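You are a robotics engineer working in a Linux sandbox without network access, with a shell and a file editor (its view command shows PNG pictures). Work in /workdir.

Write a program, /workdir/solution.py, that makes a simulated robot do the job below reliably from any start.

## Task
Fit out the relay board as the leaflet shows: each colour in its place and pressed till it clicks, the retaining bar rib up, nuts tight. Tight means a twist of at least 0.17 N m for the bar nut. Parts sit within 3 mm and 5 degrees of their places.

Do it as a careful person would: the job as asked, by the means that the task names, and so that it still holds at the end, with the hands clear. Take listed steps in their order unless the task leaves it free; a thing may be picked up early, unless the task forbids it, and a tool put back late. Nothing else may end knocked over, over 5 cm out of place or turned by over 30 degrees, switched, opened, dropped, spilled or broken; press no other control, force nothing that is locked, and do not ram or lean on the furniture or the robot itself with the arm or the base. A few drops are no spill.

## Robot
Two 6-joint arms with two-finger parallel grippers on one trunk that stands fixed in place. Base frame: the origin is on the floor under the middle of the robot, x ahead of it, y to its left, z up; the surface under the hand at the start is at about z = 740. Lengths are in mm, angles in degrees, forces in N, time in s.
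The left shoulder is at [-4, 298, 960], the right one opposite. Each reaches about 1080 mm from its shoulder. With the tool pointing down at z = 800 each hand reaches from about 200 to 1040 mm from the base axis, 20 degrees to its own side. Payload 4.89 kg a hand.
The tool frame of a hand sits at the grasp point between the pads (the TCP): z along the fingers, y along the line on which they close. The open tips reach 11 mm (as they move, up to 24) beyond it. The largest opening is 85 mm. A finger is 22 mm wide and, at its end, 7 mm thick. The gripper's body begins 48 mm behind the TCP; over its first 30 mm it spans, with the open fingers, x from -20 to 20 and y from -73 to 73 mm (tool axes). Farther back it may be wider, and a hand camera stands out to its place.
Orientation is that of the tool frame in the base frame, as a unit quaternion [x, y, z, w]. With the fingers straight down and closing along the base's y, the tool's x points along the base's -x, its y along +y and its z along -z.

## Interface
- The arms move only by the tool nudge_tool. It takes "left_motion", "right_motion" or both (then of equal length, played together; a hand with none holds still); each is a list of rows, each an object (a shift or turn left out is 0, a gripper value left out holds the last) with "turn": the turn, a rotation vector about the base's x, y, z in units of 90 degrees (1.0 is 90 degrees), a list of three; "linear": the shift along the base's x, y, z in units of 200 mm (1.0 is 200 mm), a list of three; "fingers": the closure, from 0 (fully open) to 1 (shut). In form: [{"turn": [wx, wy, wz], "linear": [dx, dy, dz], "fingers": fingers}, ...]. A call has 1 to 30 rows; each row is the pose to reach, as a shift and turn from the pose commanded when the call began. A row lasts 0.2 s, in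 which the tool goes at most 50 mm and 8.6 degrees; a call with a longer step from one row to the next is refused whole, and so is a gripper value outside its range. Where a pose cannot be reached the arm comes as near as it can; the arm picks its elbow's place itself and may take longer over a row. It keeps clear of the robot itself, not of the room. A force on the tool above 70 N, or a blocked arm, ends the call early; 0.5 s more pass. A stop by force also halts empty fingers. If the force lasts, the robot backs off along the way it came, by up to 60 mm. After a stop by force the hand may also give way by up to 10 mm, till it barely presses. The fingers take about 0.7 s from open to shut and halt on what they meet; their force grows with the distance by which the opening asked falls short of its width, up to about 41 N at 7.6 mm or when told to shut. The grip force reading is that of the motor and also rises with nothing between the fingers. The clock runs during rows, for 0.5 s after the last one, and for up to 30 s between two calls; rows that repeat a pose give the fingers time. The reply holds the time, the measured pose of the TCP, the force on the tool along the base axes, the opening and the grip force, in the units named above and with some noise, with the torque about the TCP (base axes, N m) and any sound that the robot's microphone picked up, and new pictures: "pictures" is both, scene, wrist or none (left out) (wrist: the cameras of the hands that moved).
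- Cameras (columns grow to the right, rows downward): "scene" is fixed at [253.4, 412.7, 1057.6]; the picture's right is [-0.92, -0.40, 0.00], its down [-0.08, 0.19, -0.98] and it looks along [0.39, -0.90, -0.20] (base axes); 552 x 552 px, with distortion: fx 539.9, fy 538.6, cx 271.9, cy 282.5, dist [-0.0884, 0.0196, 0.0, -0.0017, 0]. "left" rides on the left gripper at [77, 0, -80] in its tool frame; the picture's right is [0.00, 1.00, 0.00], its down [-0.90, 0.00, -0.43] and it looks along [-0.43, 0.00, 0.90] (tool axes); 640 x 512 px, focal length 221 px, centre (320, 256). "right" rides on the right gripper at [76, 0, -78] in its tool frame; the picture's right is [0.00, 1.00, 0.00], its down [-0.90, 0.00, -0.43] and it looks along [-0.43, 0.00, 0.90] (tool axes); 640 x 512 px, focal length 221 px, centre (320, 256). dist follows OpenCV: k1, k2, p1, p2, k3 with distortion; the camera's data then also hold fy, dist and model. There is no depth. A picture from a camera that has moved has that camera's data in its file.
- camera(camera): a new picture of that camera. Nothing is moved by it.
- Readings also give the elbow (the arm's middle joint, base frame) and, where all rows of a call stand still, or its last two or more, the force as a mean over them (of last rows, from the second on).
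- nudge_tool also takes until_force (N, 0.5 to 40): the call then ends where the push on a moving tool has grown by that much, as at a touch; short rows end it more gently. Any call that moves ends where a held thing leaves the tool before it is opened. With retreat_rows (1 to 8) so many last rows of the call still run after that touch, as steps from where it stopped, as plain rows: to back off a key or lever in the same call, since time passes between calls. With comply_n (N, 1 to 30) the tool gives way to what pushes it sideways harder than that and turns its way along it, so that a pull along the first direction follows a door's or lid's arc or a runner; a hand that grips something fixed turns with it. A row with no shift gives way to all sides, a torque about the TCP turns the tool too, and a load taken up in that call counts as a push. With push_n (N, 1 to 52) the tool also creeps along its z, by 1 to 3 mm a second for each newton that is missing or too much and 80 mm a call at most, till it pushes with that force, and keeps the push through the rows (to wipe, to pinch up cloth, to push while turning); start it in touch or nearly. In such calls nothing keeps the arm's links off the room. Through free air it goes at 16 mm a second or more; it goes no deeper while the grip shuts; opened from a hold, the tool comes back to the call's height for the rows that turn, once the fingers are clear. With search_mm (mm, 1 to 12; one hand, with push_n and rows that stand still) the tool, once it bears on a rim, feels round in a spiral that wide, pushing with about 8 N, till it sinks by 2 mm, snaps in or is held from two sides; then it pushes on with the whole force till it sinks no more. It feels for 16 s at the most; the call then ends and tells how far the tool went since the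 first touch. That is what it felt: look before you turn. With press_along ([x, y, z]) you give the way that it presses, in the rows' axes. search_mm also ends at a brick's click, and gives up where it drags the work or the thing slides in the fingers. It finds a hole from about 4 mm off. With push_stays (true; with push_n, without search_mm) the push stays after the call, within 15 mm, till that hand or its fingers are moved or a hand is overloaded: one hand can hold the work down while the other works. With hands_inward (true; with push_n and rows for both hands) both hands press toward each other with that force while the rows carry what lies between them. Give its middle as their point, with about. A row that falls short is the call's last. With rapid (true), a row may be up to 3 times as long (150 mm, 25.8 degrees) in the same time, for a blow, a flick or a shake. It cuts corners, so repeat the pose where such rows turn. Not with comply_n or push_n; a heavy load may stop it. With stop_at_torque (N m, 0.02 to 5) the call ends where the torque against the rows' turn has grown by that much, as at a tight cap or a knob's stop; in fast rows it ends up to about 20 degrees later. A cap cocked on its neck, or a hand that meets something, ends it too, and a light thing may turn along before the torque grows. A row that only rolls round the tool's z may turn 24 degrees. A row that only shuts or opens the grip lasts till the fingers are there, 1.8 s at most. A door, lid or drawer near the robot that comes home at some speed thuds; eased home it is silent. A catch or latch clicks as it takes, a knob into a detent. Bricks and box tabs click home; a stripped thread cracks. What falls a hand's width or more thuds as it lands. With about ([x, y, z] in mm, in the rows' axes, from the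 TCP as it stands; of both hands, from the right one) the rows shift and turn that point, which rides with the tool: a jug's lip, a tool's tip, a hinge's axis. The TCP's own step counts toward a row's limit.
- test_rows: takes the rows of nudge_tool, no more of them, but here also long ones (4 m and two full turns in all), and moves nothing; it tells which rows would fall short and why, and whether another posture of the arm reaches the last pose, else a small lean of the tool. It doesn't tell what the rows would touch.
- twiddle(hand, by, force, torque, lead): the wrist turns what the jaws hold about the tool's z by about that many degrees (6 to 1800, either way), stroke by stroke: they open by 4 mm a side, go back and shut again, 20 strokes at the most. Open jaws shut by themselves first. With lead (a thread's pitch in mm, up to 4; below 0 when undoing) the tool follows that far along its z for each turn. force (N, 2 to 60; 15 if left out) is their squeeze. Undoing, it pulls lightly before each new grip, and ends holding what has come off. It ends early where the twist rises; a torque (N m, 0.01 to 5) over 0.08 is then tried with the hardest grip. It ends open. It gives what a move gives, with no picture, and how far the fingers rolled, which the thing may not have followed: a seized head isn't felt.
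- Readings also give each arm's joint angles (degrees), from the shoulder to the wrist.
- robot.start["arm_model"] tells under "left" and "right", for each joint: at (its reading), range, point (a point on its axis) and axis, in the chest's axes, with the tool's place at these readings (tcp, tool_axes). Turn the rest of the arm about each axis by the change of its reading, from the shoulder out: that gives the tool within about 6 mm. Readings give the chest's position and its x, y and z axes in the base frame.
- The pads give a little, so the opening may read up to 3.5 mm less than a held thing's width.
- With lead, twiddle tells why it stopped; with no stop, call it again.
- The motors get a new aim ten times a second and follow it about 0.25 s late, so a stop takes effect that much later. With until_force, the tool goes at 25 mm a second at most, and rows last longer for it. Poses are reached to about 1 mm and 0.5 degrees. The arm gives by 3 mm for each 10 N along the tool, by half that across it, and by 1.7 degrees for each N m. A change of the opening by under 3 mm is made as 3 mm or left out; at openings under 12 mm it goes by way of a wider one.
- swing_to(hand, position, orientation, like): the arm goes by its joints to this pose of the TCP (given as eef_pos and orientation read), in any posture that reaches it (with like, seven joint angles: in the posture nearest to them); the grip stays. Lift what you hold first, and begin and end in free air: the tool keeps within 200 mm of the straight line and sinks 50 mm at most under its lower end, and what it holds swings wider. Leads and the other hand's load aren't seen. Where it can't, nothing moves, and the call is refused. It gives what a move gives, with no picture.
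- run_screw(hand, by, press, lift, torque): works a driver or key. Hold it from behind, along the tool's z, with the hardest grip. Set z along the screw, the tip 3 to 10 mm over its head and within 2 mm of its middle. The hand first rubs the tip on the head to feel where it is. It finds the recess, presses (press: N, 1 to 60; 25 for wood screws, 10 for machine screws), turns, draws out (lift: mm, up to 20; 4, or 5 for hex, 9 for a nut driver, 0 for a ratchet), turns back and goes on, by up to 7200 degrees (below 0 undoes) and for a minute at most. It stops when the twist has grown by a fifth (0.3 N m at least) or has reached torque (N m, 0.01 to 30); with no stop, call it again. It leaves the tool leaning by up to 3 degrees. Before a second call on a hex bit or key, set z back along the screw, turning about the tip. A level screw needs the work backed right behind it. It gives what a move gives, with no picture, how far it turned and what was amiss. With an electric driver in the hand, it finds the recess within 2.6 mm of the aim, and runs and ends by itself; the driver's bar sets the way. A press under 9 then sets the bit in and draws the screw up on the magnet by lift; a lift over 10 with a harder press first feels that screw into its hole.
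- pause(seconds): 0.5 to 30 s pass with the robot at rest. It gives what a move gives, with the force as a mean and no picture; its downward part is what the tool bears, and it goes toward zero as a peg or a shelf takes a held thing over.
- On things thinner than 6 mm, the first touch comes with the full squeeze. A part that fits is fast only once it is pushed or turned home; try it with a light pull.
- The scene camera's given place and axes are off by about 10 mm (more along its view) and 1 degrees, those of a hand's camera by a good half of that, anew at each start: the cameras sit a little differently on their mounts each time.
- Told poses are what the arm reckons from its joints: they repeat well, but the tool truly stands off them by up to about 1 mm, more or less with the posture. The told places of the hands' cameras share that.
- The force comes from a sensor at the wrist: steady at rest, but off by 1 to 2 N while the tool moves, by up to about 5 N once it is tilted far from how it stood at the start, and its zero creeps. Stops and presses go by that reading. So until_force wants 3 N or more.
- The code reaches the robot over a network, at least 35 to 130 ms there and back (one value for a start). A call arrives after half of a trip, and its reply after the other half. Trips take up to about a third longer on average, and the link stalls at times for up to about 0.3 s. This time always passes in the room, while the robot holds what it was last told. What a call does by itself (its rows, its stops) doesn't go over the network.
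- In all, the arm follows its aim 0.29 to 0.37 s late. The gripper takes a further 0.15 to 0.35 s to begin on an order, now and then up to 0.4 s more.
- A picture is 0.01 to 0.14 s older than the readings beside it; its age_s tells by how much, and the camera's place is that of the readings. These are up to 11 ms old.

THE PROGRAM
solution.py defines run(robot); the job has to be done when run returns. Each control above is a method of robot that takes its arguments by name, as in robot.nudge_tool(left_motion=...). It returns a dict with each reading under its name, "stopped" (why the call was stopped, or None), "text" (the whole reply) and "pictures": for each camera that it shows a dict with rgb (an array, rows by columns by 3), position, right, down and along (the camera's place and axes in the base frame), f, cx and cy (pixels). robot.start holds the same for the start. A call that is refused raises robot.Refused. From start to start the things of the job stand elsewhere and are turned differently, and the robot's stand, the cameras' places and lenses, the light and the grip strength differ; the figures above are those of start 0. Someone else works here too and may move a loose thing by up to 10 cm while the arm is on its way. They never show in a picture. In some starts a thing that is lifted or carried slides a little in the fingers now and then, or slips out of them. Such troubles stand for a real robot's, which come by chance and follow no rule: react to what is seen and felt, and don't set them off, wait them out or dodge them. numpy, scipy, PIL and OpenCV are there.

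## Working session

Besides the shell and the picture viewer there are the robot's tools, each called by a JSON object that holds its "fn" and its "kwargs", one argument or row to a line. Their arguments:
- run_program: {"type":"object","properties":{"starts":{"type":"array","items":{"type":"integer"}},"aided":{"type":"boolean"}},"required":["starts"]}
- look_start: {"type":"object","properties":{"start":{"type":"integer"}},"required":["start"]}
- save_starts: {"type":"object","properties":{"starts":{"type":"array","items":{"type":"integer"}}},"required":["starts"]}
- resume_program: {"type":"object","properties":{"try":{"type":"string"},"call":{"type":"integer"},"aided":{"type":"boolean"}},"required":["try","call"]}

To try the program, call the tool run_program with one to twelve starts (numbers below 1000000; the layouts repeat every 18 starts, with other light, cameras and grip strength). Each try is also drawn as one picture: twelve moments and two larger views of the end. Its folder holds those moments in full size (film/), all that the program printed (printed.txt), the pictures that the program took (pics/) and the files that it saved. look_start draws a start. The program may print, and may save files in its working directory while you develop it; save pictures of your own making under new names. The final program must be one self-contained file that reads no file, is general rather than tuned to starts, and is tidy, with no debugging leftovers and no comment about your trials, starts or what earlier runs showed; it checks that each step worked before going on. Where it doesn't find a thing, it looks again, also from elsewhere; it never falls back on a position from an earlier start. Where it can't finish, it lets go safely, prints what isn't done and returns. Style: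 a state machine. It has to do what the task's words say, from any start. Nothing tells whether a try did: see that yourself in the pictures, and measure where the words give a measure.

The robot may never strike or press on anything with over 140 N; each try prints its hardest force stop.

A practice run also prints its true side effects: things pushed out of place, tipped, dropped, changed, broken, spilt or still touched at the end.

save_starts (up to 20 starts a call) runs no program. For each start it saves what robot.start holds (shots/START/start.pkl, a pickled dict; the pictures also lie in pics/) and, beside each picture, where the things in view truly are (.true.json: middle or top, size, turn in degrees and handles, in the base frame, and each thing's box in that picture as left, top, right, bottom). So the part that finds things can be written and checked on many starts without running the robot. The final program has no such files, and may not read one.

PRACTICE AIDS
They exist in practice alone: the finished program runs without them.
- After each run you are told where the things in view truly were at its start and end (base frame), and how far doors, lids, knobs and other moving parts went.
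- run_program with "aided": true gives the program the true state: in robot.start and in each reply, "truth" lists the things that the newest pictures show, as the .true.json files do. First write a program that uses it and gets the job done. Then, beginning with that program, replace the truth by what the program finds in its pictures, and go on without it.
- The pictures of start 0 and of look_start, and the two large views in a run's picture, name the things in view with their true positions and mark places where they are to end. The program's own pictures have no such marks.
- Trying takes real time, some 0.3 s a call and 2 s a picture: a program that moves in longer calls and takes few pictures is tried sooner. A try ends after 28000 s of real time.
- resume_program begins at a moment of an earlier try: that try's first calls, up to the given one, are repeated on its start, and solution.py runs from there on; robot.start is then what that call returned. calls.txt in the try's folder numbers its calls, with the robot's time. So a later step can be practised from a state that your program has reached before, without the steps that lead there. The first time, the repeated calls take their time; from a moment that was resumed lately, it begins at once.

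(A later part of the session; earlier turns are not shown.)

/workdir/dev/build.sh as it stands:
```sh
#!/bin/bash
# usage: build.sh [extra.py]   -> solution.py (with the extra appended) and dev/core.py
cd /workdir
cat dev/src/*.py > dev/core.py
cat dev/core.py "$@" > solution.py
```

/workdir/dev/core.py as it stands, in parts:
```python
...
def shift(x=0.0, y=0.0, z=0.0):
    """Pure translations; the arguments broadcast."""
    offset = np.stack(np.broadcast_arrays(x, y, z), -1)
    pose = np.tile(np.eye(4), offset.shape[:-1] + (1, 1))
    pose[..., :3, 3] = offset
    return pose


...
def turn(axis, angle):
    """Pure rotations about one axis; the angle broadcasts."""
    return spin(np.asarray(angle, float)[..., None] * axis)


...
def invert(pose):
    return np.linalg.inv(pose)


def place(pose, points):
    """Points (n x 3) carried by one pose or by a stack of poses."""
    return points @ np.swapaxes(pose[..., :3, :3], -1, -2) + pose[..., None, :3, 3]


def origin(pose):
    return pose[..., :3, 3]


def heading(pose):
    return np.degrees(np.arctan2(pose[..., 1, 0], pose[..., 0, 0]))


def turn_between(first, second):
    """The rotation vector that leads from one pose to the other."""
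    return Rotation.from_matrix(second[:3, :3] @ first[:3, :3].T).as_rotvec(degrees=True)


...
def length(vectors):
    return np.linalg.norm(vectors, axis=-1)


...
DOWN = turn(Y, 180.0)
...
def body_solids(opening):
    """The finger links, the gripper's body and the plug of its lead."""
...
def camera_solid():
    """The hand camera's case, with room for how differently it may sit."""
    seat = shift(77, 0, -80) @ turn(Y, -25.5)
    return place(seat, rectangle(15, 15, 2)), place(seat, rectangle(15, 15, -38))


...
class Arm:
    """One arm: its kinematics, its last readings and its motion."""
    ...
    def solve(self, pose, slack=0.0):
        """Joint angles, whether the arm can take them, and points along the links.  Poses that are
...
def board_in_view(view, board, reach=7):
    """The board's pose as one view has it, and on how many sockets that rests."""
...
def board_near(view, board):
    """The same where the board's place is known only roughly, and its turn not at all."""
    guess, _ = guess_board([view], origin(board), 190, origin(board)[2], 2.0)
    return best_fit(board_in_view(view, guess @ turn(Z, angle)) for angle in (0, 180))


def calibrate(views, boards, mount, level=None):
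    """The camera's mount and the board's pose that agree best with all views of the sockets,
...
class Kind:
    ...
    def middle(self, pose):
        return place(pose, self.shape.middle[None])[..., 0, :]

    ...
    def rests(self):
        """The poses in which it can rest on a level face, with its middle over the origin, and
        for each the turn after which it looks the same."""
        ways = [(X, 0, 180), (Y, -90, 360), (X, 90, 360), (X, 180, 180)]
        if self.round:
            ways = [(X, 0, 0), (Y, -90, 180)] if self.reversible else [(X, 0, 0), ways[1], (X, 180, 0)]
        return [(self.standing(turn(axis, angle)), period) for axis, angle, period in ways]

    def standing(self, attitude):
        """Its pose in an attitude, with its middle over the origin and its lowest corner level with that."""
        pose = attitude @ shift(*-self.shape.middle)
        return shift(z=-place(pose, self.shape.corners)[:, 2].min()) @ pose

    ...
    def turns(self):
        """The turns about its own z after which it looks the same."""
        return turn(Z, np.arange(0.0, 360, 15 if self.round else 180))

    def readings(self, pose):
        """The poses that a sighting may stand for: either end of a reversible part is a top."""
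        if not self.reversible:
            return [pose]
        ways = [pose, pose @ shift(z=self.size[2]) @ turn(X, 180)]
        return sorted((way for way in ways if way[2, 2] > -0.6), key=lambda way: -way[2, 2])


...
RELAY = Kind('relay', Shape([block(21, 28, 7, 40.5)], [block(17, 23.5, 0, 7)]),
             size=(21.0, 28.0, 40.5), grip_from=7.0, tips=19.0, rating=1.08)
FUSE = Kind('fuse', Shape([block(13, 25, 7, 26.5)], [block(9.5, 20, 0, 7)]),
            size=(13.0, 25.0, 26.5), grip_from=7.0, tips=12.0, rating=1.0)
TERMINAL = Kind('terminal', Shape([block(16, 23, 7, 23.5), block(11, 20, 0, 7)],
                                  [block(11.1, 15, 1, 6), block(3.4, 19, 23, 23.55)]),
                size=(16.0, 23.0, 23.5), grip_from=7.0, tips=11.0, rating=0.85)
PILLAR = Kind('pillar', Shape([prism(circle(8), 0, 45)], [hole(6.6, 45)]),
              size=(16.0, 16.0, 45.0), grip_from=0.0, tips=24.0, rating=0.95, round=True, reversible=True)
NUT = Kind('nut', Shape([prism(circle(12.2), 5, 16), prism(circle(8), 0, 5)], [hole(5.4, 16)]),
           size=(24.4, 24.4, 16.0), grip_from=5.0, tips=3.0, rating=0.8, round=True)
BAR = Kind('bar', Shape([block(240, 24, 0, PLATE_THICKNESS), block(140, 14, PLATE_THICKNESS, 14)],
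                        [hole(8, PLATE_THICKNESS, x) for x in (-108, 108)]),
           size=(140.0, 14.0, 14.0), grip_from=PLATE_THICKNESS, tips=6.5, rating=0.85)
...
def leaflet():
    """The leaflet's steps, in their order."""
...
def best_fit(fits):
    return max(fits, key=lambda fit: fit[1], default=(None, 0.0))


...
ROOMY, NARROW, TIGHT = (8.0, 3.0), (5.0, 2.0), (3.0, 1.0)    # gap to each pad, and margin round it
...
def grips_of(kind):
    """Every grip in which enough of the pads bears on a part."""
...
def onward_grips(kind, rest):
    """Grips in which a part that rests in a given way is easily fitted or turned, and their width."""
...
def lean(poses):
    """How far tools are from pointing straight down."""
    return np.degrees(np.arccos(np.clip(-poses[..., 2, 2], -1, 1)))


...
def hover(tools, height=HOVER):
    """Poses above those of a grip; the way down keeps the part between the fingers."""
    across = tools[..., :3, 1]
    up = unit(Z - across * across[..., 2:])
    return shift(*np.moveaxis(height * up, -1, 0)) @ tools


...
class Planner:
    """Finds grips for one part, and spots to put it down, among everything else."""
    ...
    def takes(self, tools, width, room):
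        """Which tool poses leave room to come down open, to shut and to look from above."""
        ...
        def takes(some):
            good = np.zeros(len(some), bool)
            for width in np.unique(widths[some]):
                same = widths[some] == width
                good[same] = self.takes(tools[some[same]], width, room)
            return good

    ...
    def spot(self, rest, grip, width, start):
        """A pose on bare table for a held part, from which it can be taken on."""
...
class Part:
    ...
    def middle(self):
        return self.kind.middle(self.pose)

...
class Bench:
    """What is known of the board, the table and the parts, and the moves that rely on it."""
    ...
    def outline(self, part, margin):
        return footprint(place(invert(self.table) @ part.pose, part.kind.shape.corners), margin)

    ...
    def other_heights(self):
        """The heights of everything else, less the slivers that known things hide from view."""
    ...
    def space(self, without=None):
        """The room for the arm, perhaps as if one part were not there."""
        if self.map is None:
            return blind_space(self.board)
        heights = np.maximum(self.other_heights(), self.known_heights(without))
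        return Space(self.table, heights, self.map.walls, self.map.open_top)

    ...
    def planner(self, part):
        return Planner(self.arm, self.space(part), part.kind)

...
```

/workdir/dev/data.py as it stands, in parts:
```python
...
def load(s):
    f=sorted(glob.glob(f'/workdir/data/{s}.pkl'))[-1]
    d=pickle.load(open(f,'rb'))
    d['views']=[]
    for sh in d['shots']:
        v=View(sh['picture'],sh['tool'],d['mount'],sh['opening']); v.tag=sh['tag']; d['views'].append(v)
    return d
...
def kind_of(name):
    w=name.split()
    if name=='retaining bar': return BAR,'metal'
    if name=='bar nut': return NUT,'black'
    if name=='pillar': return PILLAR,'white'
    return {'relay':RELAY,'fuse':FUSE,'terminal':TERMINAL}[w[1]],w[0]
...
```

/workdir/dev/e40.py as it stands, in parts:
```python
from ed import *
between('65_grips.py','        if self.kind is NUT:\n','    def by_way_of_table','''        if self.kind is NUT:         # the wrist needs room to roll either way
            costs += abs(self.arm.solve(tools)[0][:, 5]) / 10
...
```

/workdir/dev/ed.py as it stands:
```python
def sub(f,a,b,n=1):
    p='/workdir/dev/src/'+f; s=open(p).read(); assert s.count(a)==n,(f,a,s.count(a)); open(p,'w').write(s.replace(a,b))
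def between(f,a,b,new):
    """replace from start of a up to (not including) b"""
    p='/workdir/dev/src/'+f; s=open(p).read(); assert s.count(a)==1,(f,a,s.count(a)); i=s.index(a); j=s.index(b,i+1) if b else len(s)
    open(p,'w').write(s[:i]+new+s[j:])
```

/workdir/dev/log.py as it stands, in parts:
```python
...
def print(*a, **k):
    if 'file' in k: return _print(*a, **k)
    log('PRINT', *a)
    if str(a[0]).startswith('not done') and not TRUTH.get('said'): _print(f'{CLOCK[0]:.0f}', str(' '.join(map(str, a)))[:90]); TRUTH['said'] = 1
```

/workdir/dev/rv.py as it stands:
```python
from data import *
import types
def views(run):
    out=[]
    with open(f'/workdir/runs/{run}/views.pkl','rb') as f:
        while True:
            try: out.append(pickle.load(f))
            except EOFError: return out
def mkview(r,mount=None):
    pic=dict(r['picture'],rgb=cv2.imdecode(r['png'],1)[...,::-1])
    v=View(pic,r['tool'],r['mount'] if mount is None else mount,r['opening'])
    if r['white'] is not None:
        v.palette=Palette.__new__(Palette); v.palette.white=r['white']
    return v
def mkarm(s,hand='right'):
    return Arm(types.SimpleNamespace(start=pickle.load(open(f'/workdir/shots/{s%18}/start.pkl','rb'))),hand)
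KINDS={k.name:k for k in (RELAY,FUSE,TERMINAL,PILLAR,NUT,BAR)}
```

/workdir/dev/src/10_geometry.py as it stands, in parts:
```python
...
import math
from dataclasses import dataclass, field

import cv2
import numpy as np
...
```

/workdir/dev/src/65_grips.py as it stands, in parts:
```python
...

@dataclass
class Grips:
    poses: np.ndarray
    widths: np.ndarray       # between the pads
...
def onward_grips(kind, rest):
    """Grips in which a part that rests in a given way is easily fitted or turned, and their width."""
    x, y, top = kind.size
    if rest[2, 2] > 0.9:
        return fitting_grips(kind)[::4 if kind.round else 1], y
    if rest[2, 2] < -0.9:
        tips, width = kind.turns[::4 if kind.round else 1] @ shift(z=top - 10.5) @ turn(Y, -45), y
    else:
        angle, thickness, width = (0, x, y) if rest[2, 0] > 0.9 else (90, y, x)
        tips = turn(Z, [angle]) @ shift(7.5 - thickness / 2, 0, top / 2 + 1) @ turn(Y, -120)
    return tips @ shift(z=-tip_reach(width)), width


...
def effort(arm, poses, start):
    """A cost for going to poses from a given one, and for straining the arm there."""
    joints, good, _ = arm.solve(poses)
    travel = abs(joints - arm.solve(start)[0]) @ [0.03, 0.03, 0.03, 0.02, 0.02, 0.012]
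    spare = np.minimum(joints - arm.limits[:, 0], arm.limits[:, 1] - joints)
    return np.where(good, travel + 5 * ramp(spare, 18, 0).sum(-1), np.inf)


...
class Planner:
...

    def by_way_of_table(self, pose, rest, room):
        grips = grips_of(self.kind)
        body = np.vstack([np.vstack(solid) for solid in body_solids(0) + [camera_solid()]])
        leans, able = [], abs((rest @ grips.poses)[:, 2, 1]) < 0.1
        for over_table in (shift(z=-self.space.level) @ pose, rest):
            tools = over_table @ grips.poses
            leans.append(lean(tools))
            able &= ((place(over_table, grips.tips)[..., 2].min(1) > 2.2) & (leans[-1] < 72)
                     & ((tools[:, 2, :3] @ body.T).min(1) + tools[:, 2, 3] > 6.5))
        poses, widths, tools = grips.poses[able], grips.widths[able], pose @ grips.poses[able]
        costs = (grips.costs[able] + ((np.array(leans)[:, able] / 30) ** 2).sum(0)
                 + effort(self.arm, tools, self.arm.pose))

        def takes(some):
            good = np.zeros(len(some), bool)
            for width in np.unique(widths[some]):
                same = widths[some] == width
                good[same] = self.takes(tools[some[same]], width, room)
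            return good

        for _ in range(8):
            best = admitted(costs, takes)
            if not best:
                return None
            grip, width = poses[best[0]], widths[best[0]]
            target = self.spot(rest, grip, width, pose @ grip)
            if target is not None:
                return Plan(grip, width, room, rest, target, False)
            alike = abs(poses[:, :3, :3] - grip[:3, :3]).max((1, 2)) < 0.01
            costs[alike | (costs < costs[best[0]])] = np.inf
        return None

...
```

```bash
cd /workdir; nproc; free -g | head -2; cat > dev/cal3.py <<'E'
from rv import *
for run in sys.argv[1:]:
    R=views(run); V0=[r for r in R if r['state']=='confirm_board'][-1]; C=[r for r in R if r['state']=='calibrate_camera']
    b0=C[0]['board']; vs=[mkview(V0)]; bs=[b0]; ns=[]
    for r in C:
        v=mkview(r); b,n=best_fit([board_near(v,b0),board_in_view(v,b0,24)]); ns.append((n,round(length(origin(b)-origin(b0)))))
        if n>=4 and length(turn_between(b,b0))<5: vs.append(v); bs.append(b)
    sides=np.array([v.tool[:2,1] for v in vs])
    m,b=calibrate(vs,bs,V0['mount'])
    last=R[-1]
    print(run,ns,round((sides@sides.T).min(),2),origin(m),origin(b),'| was',origin(last['mount']),origin(last['board']),flush=True)
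E
dev/py dev/cal3.py 026_start212 026_start213 026_start214 026_start215 026_start216 026_start221 026_start222 026_start229 025_start199 025_start200 025_start201 025_start204 025_start207 025_start209 025_start210 025_start211
```

```text
2
               total        used        free      shared  buff/cache   available
Mem:               3           0           3           0           0           3
026_start212 [(10, 15), (7, 22), (11, 3), (6, 2), (10, 16), (5, 23)] -0.87 [ 82.17   6.09 -83.12] [ 629.96 -361.29  753.86] | was [ 81.75  25.66 -82.82] [ 631.38 -342.72  753.8 ]
026_start213 [(9, 5), (4, 6), (7, 2), (4, 6), (7, 5), (5, 6)] -0.87 [ 75.2    0.46 -76.42] [ 629.65 -360.96  754.  ] | was [ 75.12   0.9  -76.94] [ 629.73 -361.    753.99]
026_start214 [(10, 5), (9, 8), (11, 3), (7, 2), (10, 6), (7, 8)] -0.87 [ 73.76   4.13 -84.  ] [ 630.72 -310.93  754.59] | was [ 75.17   4.99 -83.33] [ 630.73 -311.01  754.03]
026_start215 [(10, 7), (9, 10), (11, 1), (8, 1), (9, 7), (5, 10)] -0.87 [ 80.54   2.22 -81.68] [ 680.01 -309.87  753.49] | was [ 81.24   2.75 -81.42] [ 680.02 -309.76  753.3 ]
026_start216 [(10, 3), (7, 2), (11, 3), (10, 4), (9, 2), (6, 2)] -0.87 [ 76.94  -3.64 -85.85] [ 680.39 -360.33  754.64] | was [ 77.21  -2.68 -85.72] [ 680.35 -360.36  754.41]
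026_start221 [(10, 7), (10, 10), (11, 2), (8, 3), (9, 5), (8, 9)] -0.97 [ 73.41  -8.1  -82.97] [ 830.8  -311.51  753.94] | was [ 74.47  -6.73 -83.31] [ 830.8  -311.63  754.07]
026_start222 [(10, 10), (9, 14), (11, 4), (8, 4), (9, 12), (6, 14)] -0.87 [ 81.53   1.21 -89.41] [ 680.45 -310.52  754.02] | was [ 82.47   2.56 -88.99] [ 680.43 -310.48  753.71]
026_start229 [(10, 10), (8, 14), (11, 3), (6, 4), (9, 9), (7, 14)] -0.87 [ 69.21   3.27 -79.42] [ 730.22 -310.85  754.45] | was [ 70.73   4.6  -78.53] [ 730.21 -310.85  753.84]
025_start199 [(10, 8), (9, 11), (11, 2), (7, 2), (9, 7), (9, 11)] -0.87 [ 70.71  -4.58 -82.85] [ 630.41 -360.7   754.  ] | was [ 71.65  -3.76 -82.52] [ 630.32 -360.73  753.8 ]
025_start200 [(10, 3), (8, 8), (11, 2), (10, 1), (8, 6), (6, 8)] -0.97 [ 77.04  -5.7  -76.78] [807.48 297.04 753.41] | was [ 78.24  -5.77 -76.29] [807.43 297.07 753.37]
025_start201 [(10, 4), (10, 5), (11, 3), (8, 4), (10, 6), (6, 5)] -0.87 [ 77.19   2.72 -90.11] [ 630.32 -311.54  754.2 ] | was [ 77.5   3.8 -90.2] [ 630.34 -311.55  754.  ]
025_start204 [(10, 11), (9, 12), (11, 4), (6, 4), (9, 7), (7, 12)] -0.87 [ 71.28   4.15 -73.54] [ 680.42 -311.32  753.68] | was [ 72.35   4.8  -72.91] [ 680.42 -311.31  753.61]
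025_start207 [(10, 3), (10, 5), (11, 1), (9, 1), (8, 4), (6, 5)] -0.87 [ 77.49  -2.17 -81.18] [ 629.95 -311.13  753.81] | was [ 78.81  -0.89 -80.59] [ 629.9  -311.09  753.81]
025_start209 [(10, 10), (9, 15), (11, 3), (9, 2), (9, 11), (8, 15)] -0.87 [ 83.38   4.48 -85.11] [ 630.38 -311.45  754.56] | was [ 84.39   5.32 -85.07] [ 630.38 -311.42  754.59]
025_start210 [(10, 4), (8, 5), (11, 2), (7, 2), (9, 3), (5, 4)] -0.87 [ 72.65  -0.37 -83.65] [ 629.8  -311.18  752.54] | was [ 73.47   1.94 -83.29] [ 629.8  -311.24  752.5 ]
025_start211 [(10, 7), (7, 9), (11, 2), (9, 3), (9, 4), (6, 8)] -0.87 [ 75.63   2.07 -75.74] [ 730.19 -310.4   754.45] | was [ 76.41   2.83 -75.35] [ 730.2  -310.42  754.03]
```

```bash
cd /workdir; cat > dev/mc.py <<'E'
from data import *
import sys,types
def setup(s):
    e=pickle.load(open(f'/workdir/data/det{s}.pkl','rb'))
    robot=types.SimpleNamespace(start=pickle.load(open(f'/workdir/shots/{s}/start.pkl','rb')))
    arm=Arm(robot,e['hand']); arm.mount=pickle.load(open(f'/workdir/data/{s}.pkl','rb'))['mount']; b=Bench(arm,e['board']); b.map=e['map0']
    arm.pose=b.board@shift(z=200)@DOWN
    for n,ps in e['res'].items(): b.parts+=[Part(*kind_of(n),p) for p in ps]
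    return arm,b
def chain(arm,b,part,goal):
    out=[]
    for k in range(6):
        plan=None
        for rooms in ((ROOMY,NARROW),(TIGHT,)):
            for pose in part.kind.readings(part.pose):
                plan=b.planner(part).plan(pose,goal,rooms)
                if plan: part.pose=pose; break
            if plan: break
        if not plan: return out+['NONE']
        arm.pose=hover(plan.target@plan.grip); part.pose=plan.target
        if plan.final: return out+['F']
        if abs(part.pose[2,:3]).max()<0.999: part.pose=shift(*part.middle[:2],b.level)@turn(Z,heading(plan.target@invert(plan.rest)))@part.kind.rests[1][0]
        out.append('xyz'[abs(part.pose[2,:3]).argmax()]+('-' if part.pose[2,2]<-.9 else ''))
    return out+['LOOP']
if __name__=='__main__':
  N=int(sys.argv[1])
  for s in map(int,sys.argv[2:]):
    arm,b=setup(s); rng=np.random.default_rng(s); res=[]; t0=time.time()
    for step in leaflet():
        part=min((p for p in b.loose if (p.kind,p.colour)==(step.kind,step.colour)),key=lambda p:length(p.middle-origin(b.board@step.place)))
        b.map.heights[b.outline(part,12)]=0 if False else b.other_heights()[b.outline(part,12)]
        home=part.middle.copy(); goal=b.board@step.place
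        for n in range(N if step.kind is not BAR else 0):
            sp=b.space(part)
            for _ in range(200):
                t=rng.random()**2; spot=home*(1-t)+origin(goal)*t+rng.normal(0,35,3); rests=part.kind.rests; ri=rng.integers(len(rests))
                pose=shift(spot[0],spot[1],b.level)@turn(Z,rng.uniform(0,360))@rests[ri][0]
                room,inl=sp.room(place(pose,part.kind.shape.surface)[None])
                if room[0]>2 and inl[0]>1: break
            else: continue
            part.pose=pose; arm.pose=b.board@shift(z=200)@DOWN
            o=chain(arm,b,part,goal)
            if o[-1]!='F': print('  ',s,step,'rest',ri,place(invert(b.table),part.kind.middle(pose)[None])[0][:2].round(),'room %.0f inl %.0f'%(room[0],inl[0]),o,flush=True); pickle.dump((s,str(step),pose),open(f'/tmp/mc_{s}_{len(res)}.pkl','wb'))
            res.append(o)
        part.pose=goal; part.fitted=True
    print(s,len(res),collections.Counter(len(o) if o[-1]=='F' else o[-1] for o in res),round(time.time()-t0),flush=True)
E
(OMP_NUM_THREADS=1 timeout 560 dev/py dev/mc.py 2 5 0 1 3 > /tmp/mc1.txt 2>&1 &  OMP_NUM_THREADS=1 timeout 560 dev/py dev/mc.py 2 2 4 6 7 > /tmp/mc2.txt 2>&1; wait); cat /tmp/mc1.txt /tmp/mc2.txt
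```

```text
5 30 Counter({3: 13, 1: 9, 2: 7, 4: 1}) 43
0 30 Counter({1: 12, 3: 9, 2: 8, 4: 1}) 27
   1 green terminal in X4 rest 1 [-110. -371.] room 7 inl 37 ['NONE']
   1 black nut on the left stud rest 2 [  81. -315.] room 31 inl 95 ['z-', 'z-', 'z-', 'z-', 'z-', 'z-', 'LOOP']
1 30 Counter({1: 10, 2: 8, 3: 8, 4: 2, 'NONE': 1, 'LOOP': 1}) 42
3 30 Counter({1: 10, 3: 10, 2: 10}) 27
   2 grey terminal in X3 rest 3 [ -71. -184.] room 41 inl 150 ['z-', 'z-', 'z-', 'z-', 'z-', 'z-', 'LOOP']
   2 green terminal in X4 rest 1 [  65. -253.] room 3 inl 115 ['NONE']
   2 green terminal in X4 rest 3 [ 127. -218.] room 26 inl 53 ['NONE']
   2 white pillar on the left stud rest 1 [ 102. -174.] room 35 inl 67 ['NONE']
   2 black nut on the right stud rest 2 [ -69. -230.] room 88 inl 154 ['z-', 'z-', 'z-', 'z-', 'z-', 'z-', 'LOOP']
2 30 Counter({2: 9, 3: 9, 1: 7, 'NONE': 3, 'LOOP': 2}) 61
4 30 Counter({2: 13, 1: 10, 3: 6, 4: 1}) 26
6 30 Counter({1: 14, 2: 8, 3: 7, 4: 1}) 25
7 30 Counter({3: 11, 2: 10, 1: 9}) 30
```

```bash
cd /workdir; cat > dev/t21.py <<'E'
from mc import *
body = np.vstack([np.vstack(solid) for solid in body_solids(0) + [camera_solid()]])
def able(kind,a,b):
    grips=grips_of(kind); leans, able = [], (abs((b @ grips.poses)[:, 2, 1]) < 0.1)
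    for o in (a,b):
        tools=o@grips.poses; leans.append(lean(tools))
        able &= ((place(o, grips.tips)[..., 2].min(1) > 2.2) & (leans[-1] < 72)& ((tools[:, 2, :3] @ body.T).min(1) + tools[:, 2, 3] > 6.5))
    L=np.array(leans)[:,able]
    return int(able.sum()), sorted(set(zip(L[0].round().astype(int).tolist(),L[1].round().astype(int).tolist(),grips.widths[able].round().tolist())))
for kind in (RELAY,FUSE,TERMINAL,NUT,PILLAR):
    rests=[r for r,_ in kind.rests]; tip=shift(z=3)@kind.standing(turn(Y,-100))
    for i,a in enumerate(rests):
        for j,b in enumerate(rests+[tip]):
            if i and (j<i or j==len(rests)):
                n,l=able(kind,a,b); print(kind.name,i,'>',j if j<len(rests) else 'tip',n,l[:1],l[-1:],min([max(x[:2]) for x in l],default=None))
E
dev/py dev/t21.py
```

```text
relay 1 > 0 772 [(20, 70, 28.0)] [(65, 25, 28.0)] 45
relay 1 > tip 3231 [(0, 10, 28.0)] [(65, 55, 28.0)] 5
relay 2 > 0 1408 [(20, 70, 21.0)] [(70, 20, 21.0)] 45
relay 2 > 1 204 [(25, 65, 41.0)] [(65, 25, 41.0)] 45
relay 2 > tip 0 [] [] None
relay 3 > 0 0 [] [] None
relay 3 > 1 574 [(25, 65, 28.0)] [(70, 20, 28.0)] 45
relay 3 > 2 1065 [(20, 70, 21.0)] [(70, 20, 21.0)] 45
relay 3 > tip 1503 [(10, 70, 28.0)] [(70, 10, 28.0)] 40
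fuse 1 > 0 57 [(25, 65, 25.0)] [(65, 25, 25.0)] 45
fuse 1 > tip 750 [(0, 10, 25.0)] [(65, 55, 25.0)] 5
fuse 2 > 0 510 [(20, 70, 13.0)] [(65, 25, 13.0)] 45
fuse 2 > 1 14 [(25, 65, 27.0)] [(65, 25, 27.0)] 45
fuse 2 > tip 0 [] [] None
fuse 3 > 0 0 [] [] None
fuse 3 > 1 2 [(30, 60, 25.0)] [(40, 50, 25.0)] 50
fuse 3 > 2 196 [(25, 65, 13.0)] [(65, 25, 13.0)] 45
fuse 3 > tip 164 [(15, 65, 25.0)] [(65, 15, 25.0)] 40
terminal 1 > 0 94 [(25, 65, 23.0)] [(65, 25, 23.0)] 45
terminal 1 > tip 1304 [(0, 10, 23.0)] [(65, 55, 23.0)] 5
terminal 2 > 0 301 [(20, 70, 16.0)] [(65, 25, 16.0)] 45
terminal 2 > 1 30 [(25, 65, 24.0)] [(65, 25, 24.0)] 45
terminal 2 > tip 0 [] [] None
terminal 3 > 0 0 [] [] None
terminal 3 > 1 7 [(25, 65, 23.0)] [(65, 25, 23.0)] 55
terminal 3 > 2 60 [(25, 65, 16.0)] [(65, 25, 16.0)] 45
terminal 3 > tip 137 [(15, 65, 23.0)] [(65, 15, 23.0)] 40
nut 1 > 0 77 [(25, 65, 24.0)] [(66, 25, 24.0)] 45
nut 1 > tip 2235 [(0, 10, 24.0)] [(65, 55, 24.0)] 5
nut 2 > 0 0 [] [] None
nut 2 > 1 3 [(60, 30, 24.0)] [(65, 25, 24.0)] 60
nut 2 > tip 70 [(10, 70, 24.0)] [(65, 15, 24.0)] 40
pillar 1 > 0 54 [(20, 70, 16.0)] [(65, 25, 16.0)] 45
pillar 1 > tip 596 [(0, 10, 16.0)] [(65, 55, 16.0)] 5
```

```bash
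cd /workdir; ls /tmp/mc_*; cat > dev/t22.py <<'E'
from mc import *
def state(f):
    s,name,pose=pickle.load(open(f,'rb')); arm,b=setup(s)
    for step in leaflet():
        part=min((p for p in b.loose if (p.kind,p.colour)==(step.kind,step.colour)),key=lambda p:length(p.middle-origin(b.board@step.place)))
        b.map.heights[b.outline(part,12)]=b.other_heights()[b.outline(part,12)]
        if str(step)==name: part.pose=pose; return arm,b,part,b.board@step.place
        part.pose=b.board@step.place; part.fitted=True
if __name__=='__main__':
  _spot=Planner.spot
  def spot(self,rest,grip,width,start):
    r=_spot(self,rest,grip,width,start); print('    spot rest',rest[2,:3].round(1),'w',width,'lean %.0f>%.0f'%(lean(start),lean(rest@grip)),'cam z %.1f'%(rest@grip)[2,0],None if r is None else origin(invert(self.space.table)@r).round()); return r
  Planner.spot=spot
  for f in sys.argv[1:]:
    arm,b,part,goal=state(f); print(f,part,'reach',length((part.middle-arm.shoulder)[:2]).round())
    for k in range(2):
        plan=b.planner(part).plan(part.pose,goal,(ROOMY,NARROW))
        if not plan: print('  none'); break
        part.pose=plan.target; arm.pose=hover(plan.target@plan.grip); print('  ->')
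E
dev/py dev/t22.py /tmp/mc_*
```

```text
/tmp/mc_1_20.pkl
/tmp/mc_1_27.pkl
/tmp/mc_2_19.pkl
/tmp/mc_2_20.pkl
/tmp/mc_2_21.pkl
/tmp/mc_2_23.pkl
/tmp/mc_2_28.pkl
/tmp/mc_1_20.pkl green terminal reach 555.0
  none
/tmp/mc_1_27.pkl black nut reach 699.0
    spot rest [ 0.  0. -1.] w 24.4 lean 10>10 cam z -0.2 [  40. -280.   16.]
  ->
    spot rest [ 0.  0. -1.] w 24.4 lean 0>0 cam z 0.0 [  40. -280.   16.]
  ->
/tmp/mc_2_19.pkl grey terminal reach 880.0
    spot rest [ 0.  0. -1.] w 16.0 lean 0>0 cam z 0.0 [ -80. -200.   24.]
  ->
    spot rest [ 0.  0. -1.] w 16.0 lean 0>0 cam z 0.0 [ -80. -200.   24.]
  ->
/tmp/mc_2_20.pkl green terminal reach 1004.0
  none
/tmp/mc_2_21.pkl green terminal reach 1008.0
  none
/tmp/mc_2_23.pkl white pillar reach 958.0
  none
/tmp/mc_2_28.pkl black nut reach 923.0
    spot rest [ 0.  0. -1.] w 24.4 lean 5>5 cam z -0.1 [ -60. -240.   16.]
  ->
    spot rest [ 0.  0. -1.] w 24.4 lean 5>5 cam z -0.1 [ -60. -240.   16.]
  ->
```

```bash
cd /workdir; cat > dev/t23.py <<'E'
from t22 import *
body = np.vstack([np.vstack(solid) for solid in body_solids(0) + [camera_solid()]])
for f in sys.argv[1:]:
    arm,b,part,goal=state(f); kind=part.kind
    plan=b.planner(part).plan(part.pose,goal,(ROOMY,NARROW)); part.pose=plan.target
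    P=b.planner(part); pose=part.pose; rest=shift(z=3)@kind.standing(turn(Y,-100))
    grips=grips_of(kind); leans, able = [], (abs((rest @ grips.poses)[:, 2, 1]) < 0.1)
    for o in (shift(z=-b.level)@pose,rest):
        tools=o@grips.poses; leans.append(lean(tools))
        able &= ((place(o, grips.tips)[..., 2].min(1) > 2.2) & (leans[-1] < 72)& ((tools[:, 2, :3] @ body.T).min(1) + tools[:, 2, 3] > 6.5))
    T=pose@grips.poses[able]; w=grips.widths[able][0]
    L=invert(b.table)@T
    ok=arm.solve(T)[1]; tk=P.takes(T,w,NARROW)
    print(f,able.sum(),'solve',ok.sum(),'takes',tk.sum(),collections.Counter((int(round(l)),int(round(np.degrees(np.arctan2(t[1,2],t[0,2])))),round(t[2,0]),bool(o)) for l,t,o in zip(lean(T),L,ok)))
    G,w=onward_grips(kind,kind.rests[-1][0]); T=pose@G; L=invert(b.table)@T
    print([(int(round(l)),int(round(np.degrees(np.arctan2(t[1,2],t[0,2])))),round(t[2,0],1)) for l,t in zip(lean(T),L)],P.takes(T,w,ROOMY))
E
dev/py dev/t23.py /tmp/mc_1_27.pkl /tmp/mc_2_19.pkl
```

```text
/tmp/mc_1_27.pkl 70 solve 70 takes 0 Counter({(15, 30, 0, True): 8, (20, 30, 0, True): 7, (45, 30, -1, True): 5, (40, 30, -1, True): 5, (30, 30, -1, True): 5, (25, 30, 0, True): 5, (40, 30, 1, True): 5, (45, 30, 1, True): 5, (50, 30, 1, True): 5, (60, 30, 1, True): 5, (55, 30, 1, True): 4, (35, 30, -1, True): 3, (35, 30, 1, True): 3, (30, 30, 0, True): 2, (65, 30, 1, True): 2, (10, 30, 0, True): 1})
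[(45, 30, np.float64(-0.7)), (45, -30, np.float64(-0.7)), (45, -90, np.float64(-0.7)), (45, -150, np.float64(-0.7)), (45, 150, np.float64(-0.7)), (45, 90, np.float64(-0.7))] [False  True False False False False]
/tmp/mc_2_19.pkl 137 solve 0 takes 0 Counter({(20, 165, 0, False): 14, (60, 165, 1, False): 13, (15, 165, 0, False): 12, (25, 165, 0, False): 11, (55, 165, 1, False): 11, (30, 165, -1, False): 9, (65, 165, 1, False): 9, (40, 165, -1, False): 8, (35, 165, -1, False): 8, (35, 165, 1, False): 8, (40, 165, 1, False): 8, (50, 165, 1, False): 8, (45, 165, -1, False): 6, (45, 165, 1, False): 6, (50, 165, -1, False): 3, (30, 165, 0, False): 3})
[(45, 165, np.float64(-0.7)), (45, -15, np.float64(-0.7))] [False  True]
```

```bash
cd /workdir; cat > dev/e41.py <<'E'
from ed import *
between('65_grips.py','    def by_way_of_table','        def takes(some):\n            good = np.zeros','''    def by_way_of_table(self, pose, rest, room):
        grips = grips_of(self.kind)
        rests = rest @ self.kind.turns[:1 if abs(rest[2, 2]) > 0.9 else None]
        way, pick = np.nonzero(abs(rests[:, 2, :3] @ grips.poses[:, :3, 1].T) < 0.1)     # the pads end level
        rests, poses, widths, tips, costs = rests[way], *(values[pick] for values in grips)
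        body = np.vstack([np.vstack(solid) for solid in body_solids(0) + [camera_solid()]])
        for over_table in (shift(z=-self.space.level) @ pose, rests):
            tools = over_table @ poses
            able = ((place(over_table, tips)[..., 2].min(1) > 2.2) & (lean(tools) < 72)
                    & ((tools[:, 2, :3] @ body.T).min(1) + tools[:, 2, 3] > 6.5))
            costs += np.where(able, (lean(tools) / 30) ** 2, np.inf)
        tools, able = pose @ poses, np.isfinite(costs)
        costs[able] += effort(self.arm, tools[able], self.arm.pose)

''')
sub('65_grips.py','''            grip, width = poses[best[0]], widths[best[0]]
''','''            rest, grip, width = rests[best[0]], poses[best[0]], widths[best[0]]
''')
sub('65_grips.py','''            alike = abs(poses[:, :3, :3] - grip[:3, :3]).max((1, 2)) < 0.01
''','''            alike = abs((rests @ poses - rest @ grip)[:, :3, :3]).max((1, 2)) < 0.01
''')
sub('65_grips.py','''@dataclass
class Grips:
''','''class Grips(NamedTuple):
''')
sub('10_geometry.py','from dataclasses import dataclass, field\n','from dataclasses import dataclass, field\nfrom typing import NamedTuple\n')
sub('65_grips.py','''        angle, thickness, width = (0, x, y) if rest[2, 0] > 0.9 else (90, y, x)
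        tips = turn(Z, [angle]) @ shift(7.5 - thickness / 2, 0, top / 2 + 1) @ turn(Y, -120)
''','''        thickness, width = (x, y) if abs(rest[2, 0]) > 0.7 else (y, x)
        tips = turn(Z, [heading(rest.T)]) @ shift(7.5 - thickness / 2, 0, top / 2 + 1) @ turn(Y, -120)
''')
E
cd dev; python3 e41.py; cd ..; dev/build.sh; rm /tmp/mc_*
sed -i "s/part.pose=shift(\*part.middle\[:2\],b.level)@turn(Z,heading(plan.target@invert(plan.rest)))@part.kind.rests\[1\]\[0\]/part.pose=shift(*part.middle[:2],b.level)@turn(Z,heading(plan.target@invert(plan.rest)))@part.kind.rests[1][0]/" dev/mc.py
(OMP_NUM_THREADS=1 timeout 570 dev/py dev/mc.py 2 5 0 1 3 8 10 12 14 16 > /tmp/mc1.txt 2>&1 &  OMP_NUM_THREADS=1 timeout 570 dev/py dev/mc.py 2 2 4 6 7 9 11 13 15 17 > /tmp/mc2.txt 2>&1; wait); cat /tmp/mc1.txt /tmp/mc2.txt
```

```text
   5 orange relay in K1 rest 3 [-123.  228.] room 23 inl 96 ['z-', 'z-', 'z-', 'z-', 'z-', 'z-', 'LOOP']
   5 blue relay in K3 rest 3 [106. 209.] room 35 inl 56 ['z-', 'z-', 'z-', 'z-', 'z-', 'z-', 'LOOP']
   5 red fuse in F1 rest 3 [ 47. 185.] room 31 inl 111 ['z-', 'z-', 'z-', 'z-', 'z-', 'z-', 'LOOP']
   5 green terminal in X1 rest 2 [106. -37.] room 17 inl 55 ['NONE']
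   5 green terminal in X2 rest 3 [-119. -301.] room 3 inl 103 ['z-', 'z-', 'z-', 'z-', 'z-', 'z-', 'LOOP']
   5 green terminal in X2 rest 3 [-116. -166.] room 18 inl 106 ['z-', 'z-', 'z-', 'z-', 'z-', 'z-', 'LOOP']
   5 grey terminal in X3 rest 3 [ 115. -245.] room 52 inl 58 ['z-', 'z-', 'z-', 'z-', 'z-', 'z-', 'LOOP']
   5 black nut on the left stud rest 2 [-181. -124.] room 37 inl 43 ['z-', 'z-', 'z-', 'z-', 'z-', 'z-', 'LOOP']
5 30 Counter({1: 9, 'LOOP': 7, 2: 7, 3: 6, 'NONE': 1}) 359
   0 orange relay in K1 rest 3 [-195.  172.] room 28 inl 23 ['z-', 'z-', 'z-', 'z-', 'z-', 'z-', 'LOOP']
   2 blue relay in K3 rest 3 [-185.  229.] room 89 inl 38 ['z-', 'z-', 'z-', 'z-', 'z-', 'z-', 'LOOP']
   2 red fuse in F1 rest 3 [116. 158.] room 34 inl 89 ['z-', 'z-', 'z-', 'z-', 'z-', 'z-', 'LOOP']
   2 red fuse in F1 rest 3 [ 46. 158.] room 16 inl 143 ['z-', 'z-', 'z-', 'z-', 'z-', 'z-', 'LOOP']
   2 yellow fuse in F2 rest 3 [-58. 248.] room 51 inl 163 ['z-', 'z-', 'z-', 'z-', 'z-', 'z-', 'LOOP']
   2 grey terminal in X3 rest 3 [ -71. -184.] room 41 inl 150 ['z-', 'z-', 'z-', 'z-', 'z-', 'z-', 'LOOP']
   2 green terminal in X4 rest 1 [  65. -253.] room 3 inl 115 ['NONE']
   2 green terminal in X4 rest 3 [ 127. -218.] room 26 inl 53 ['NONE']
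```

```bash
cd /workdir; cat > dev/e42.py <<'E'
from ed import *
sub('65_grips.py','''        tips = turn(Z, [heading(rest.T)]) @ shift(7.5 - thickness / 2, 0, top / 2 + 1) @ turn(Y, -120)
''','''        upper_side = turn(Z, [math.degrees(math.atan2(rest[2, 1], rest[2, 0]))])
        tips = upper_side @ shift(7.5 - thickness / 2, 0, top / 2 + 1) @ turn(Y, -120)
''')
E
cd dev; python3 e42.py; cd ..; dev/build.sh; rm /tmp/mc_*
(OMP_NUM_THREADS=1 timeout 570 dev/py dev/mc.py 2 5 0 1 3 8 10 12 14 16 > /tmp/mc1.txt 2>&1 &  OMP_NUM_THREADS=1 timeout 570 dev/py dev/mc.py 2 2 4 6 7 9 11 13 15 17 > /tmp/mc2.txt 2>&1; wait); cat /tmp/mc1.txt /tmp/mc2.txt
```

```text
5 30 Counter({3: 13, 1: 9, 2: 7, 4: 1}) 43
0 30 Counter({1: 12, 3: 10, 2: 8}) 29
   1 green terminal in X4 rest 1 [-110. -371.] room 7 inl 37 ['NONE']
1 30 Counter({1: 10, 3: 10, 2: 8, 4: 1, 'NONE': 1}) 34
3 30 Counter({1: 10, 3: 10, 2: 10}) 32
8 30 Counter({2: 14, 3: 9, 1: 7}) 36
10 30 Counter({2: 14, 1: 8, 3: 8}) 31
12 30 Counter({3: 13, 2: 10, 1: 7}) 39
14 30 Counter({3: 12, 1: 11, 2: 7}) 36
   16 green terminal in X1 rest 3 [113. -93.] room 17 inl 63 ['x', 'z', 'z', 'z', 'z', 'z', 'LOOP']
   16 green terminal in X1 rest 1 [ 121. -101.] room 26 inl 55 ['z', 'z', 'z', 'z', 'z', 'z', 'LOOP']
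16 30 Counter({3: 13, 1: 9, 2: 6, 'LOOP': 2}) 42
   2 green terminal in X4 rest 1 [  65. -253.] room 3 inl 115 ['NONE']
   2 green terminal in X4 rest 3 [ 127. -218.] room 26 inl 53 ['NONE']
2 30 Counter({3: 12, 2: 9, 1: 7, 'NONE': 2}) 47
4 30 Counter({2: 13, 1: 10, 3: 7}) 28
6 30 Counter({1: 14, 2: 8, 3: 8}) 26
7 30 Counter({3: 11, 2: 10, 1: 9}) 35
9 30 Counter({2: 10, 1: 10, 3: 9, 4: 1}) 36
11 30 Counter({2: 10, 1: 10, 3: 10}) 36
   13 red fuse in F1 rest 1 [-97. -53.] room 3 inl 120 ['NONE']
13 30 Counter({2: 12, 3: 9, 1: 7, 'NONE': 1, 4: 1}) 35
15 30 Counter({3: 13, 2: 9, 1: 8}) 44
17 30 Counter({2: 13, 3: 12, 1: 5}) 39
```

```bash
cd /workdir; dev/build.sh dev/log.py; cat dev/stress.py
```

```text
# ---- development: drop parts on the board on purpose
RNG = np.random.default_rng(int(abs(time.time() * 1000)) % 100000)
DROPPED = set()
CHANCE = {'relay': 0.3, 'fuse': 0.4, 'terminal': 0.4, 'pillar': 0.5, 'bar': 0.6, 'nut': 0.5}
_carry = Job.carry
def carry(self):
    bench, arm, part, plan = self.bench, self.arm, self.part, self.plan
    if plan.final and id(self.step) not in DROPPED:
        DROPPED.add(id(self.step))
        if RNG.random() < CHANCE[part.kind.name]:
            goal = shift(z=max(HOVER, self.step.entry + 20)) @ plan.target @ plan.grip
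            way = route(arm, bench.space(), arm.pose, goal, [round(arm.opening)], place(invert(plan.grip), part.kind.shape.surface))
            if way is not None:
                local = place(invert(bench.board), origin(way))
                over = np.flatnonzero((abs(local[:, 0]) < 90) & (abs(local[:, 1]) < 140))
                k = max(int(RNG.choice(over)) - 1, 1)
                if k > 20: arm.follow(way[:k - 10]); way, k = way[k - 10:], 10
                poses = list(way[:k + 4]) + [way[:k + 4][-1]] * 2
                rows = [{'linear': ((origin(p) - origin(arm.pose)) / 200).tolist(), 'turn': (turn_between(arm.pose, p) / 90).tolist(), 'fingers': 1.0 if n < k else closure(plan.width + 10)} for n, p in enumerate(poses)]
                arm.read(self.robot.nudge_tool(**{arm.hand + '_motion': rows}))
                log('DROP', part, 'at', place(invert(bench.table), origin(arm.pose)[None])[0])
                raise Trouble('dropped on purpose')
    return _carry(self)
carry.__name__ = 'carry'
Job.carry = carry
SETBACKS = 7
_after = Job.after_setback
def after(self, state):
    if self.setbacks >= SETBACKS and self.bench and self.bench.parts and not self.bench.held and len(self.todo) > 1 and self.step.kind not in (PILLAR, BAR):
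        log('SKIP', self.todo.pop(0)); _print('skipped a step')
        self.bench.parts = [p for p in self.bench.parts if p.fitted or p.flat or p.kind is BAR]
        self.setbacks = self.vain_searches = 0; self.part = None
    return _after(self, state)
Job.after_setback = after
```

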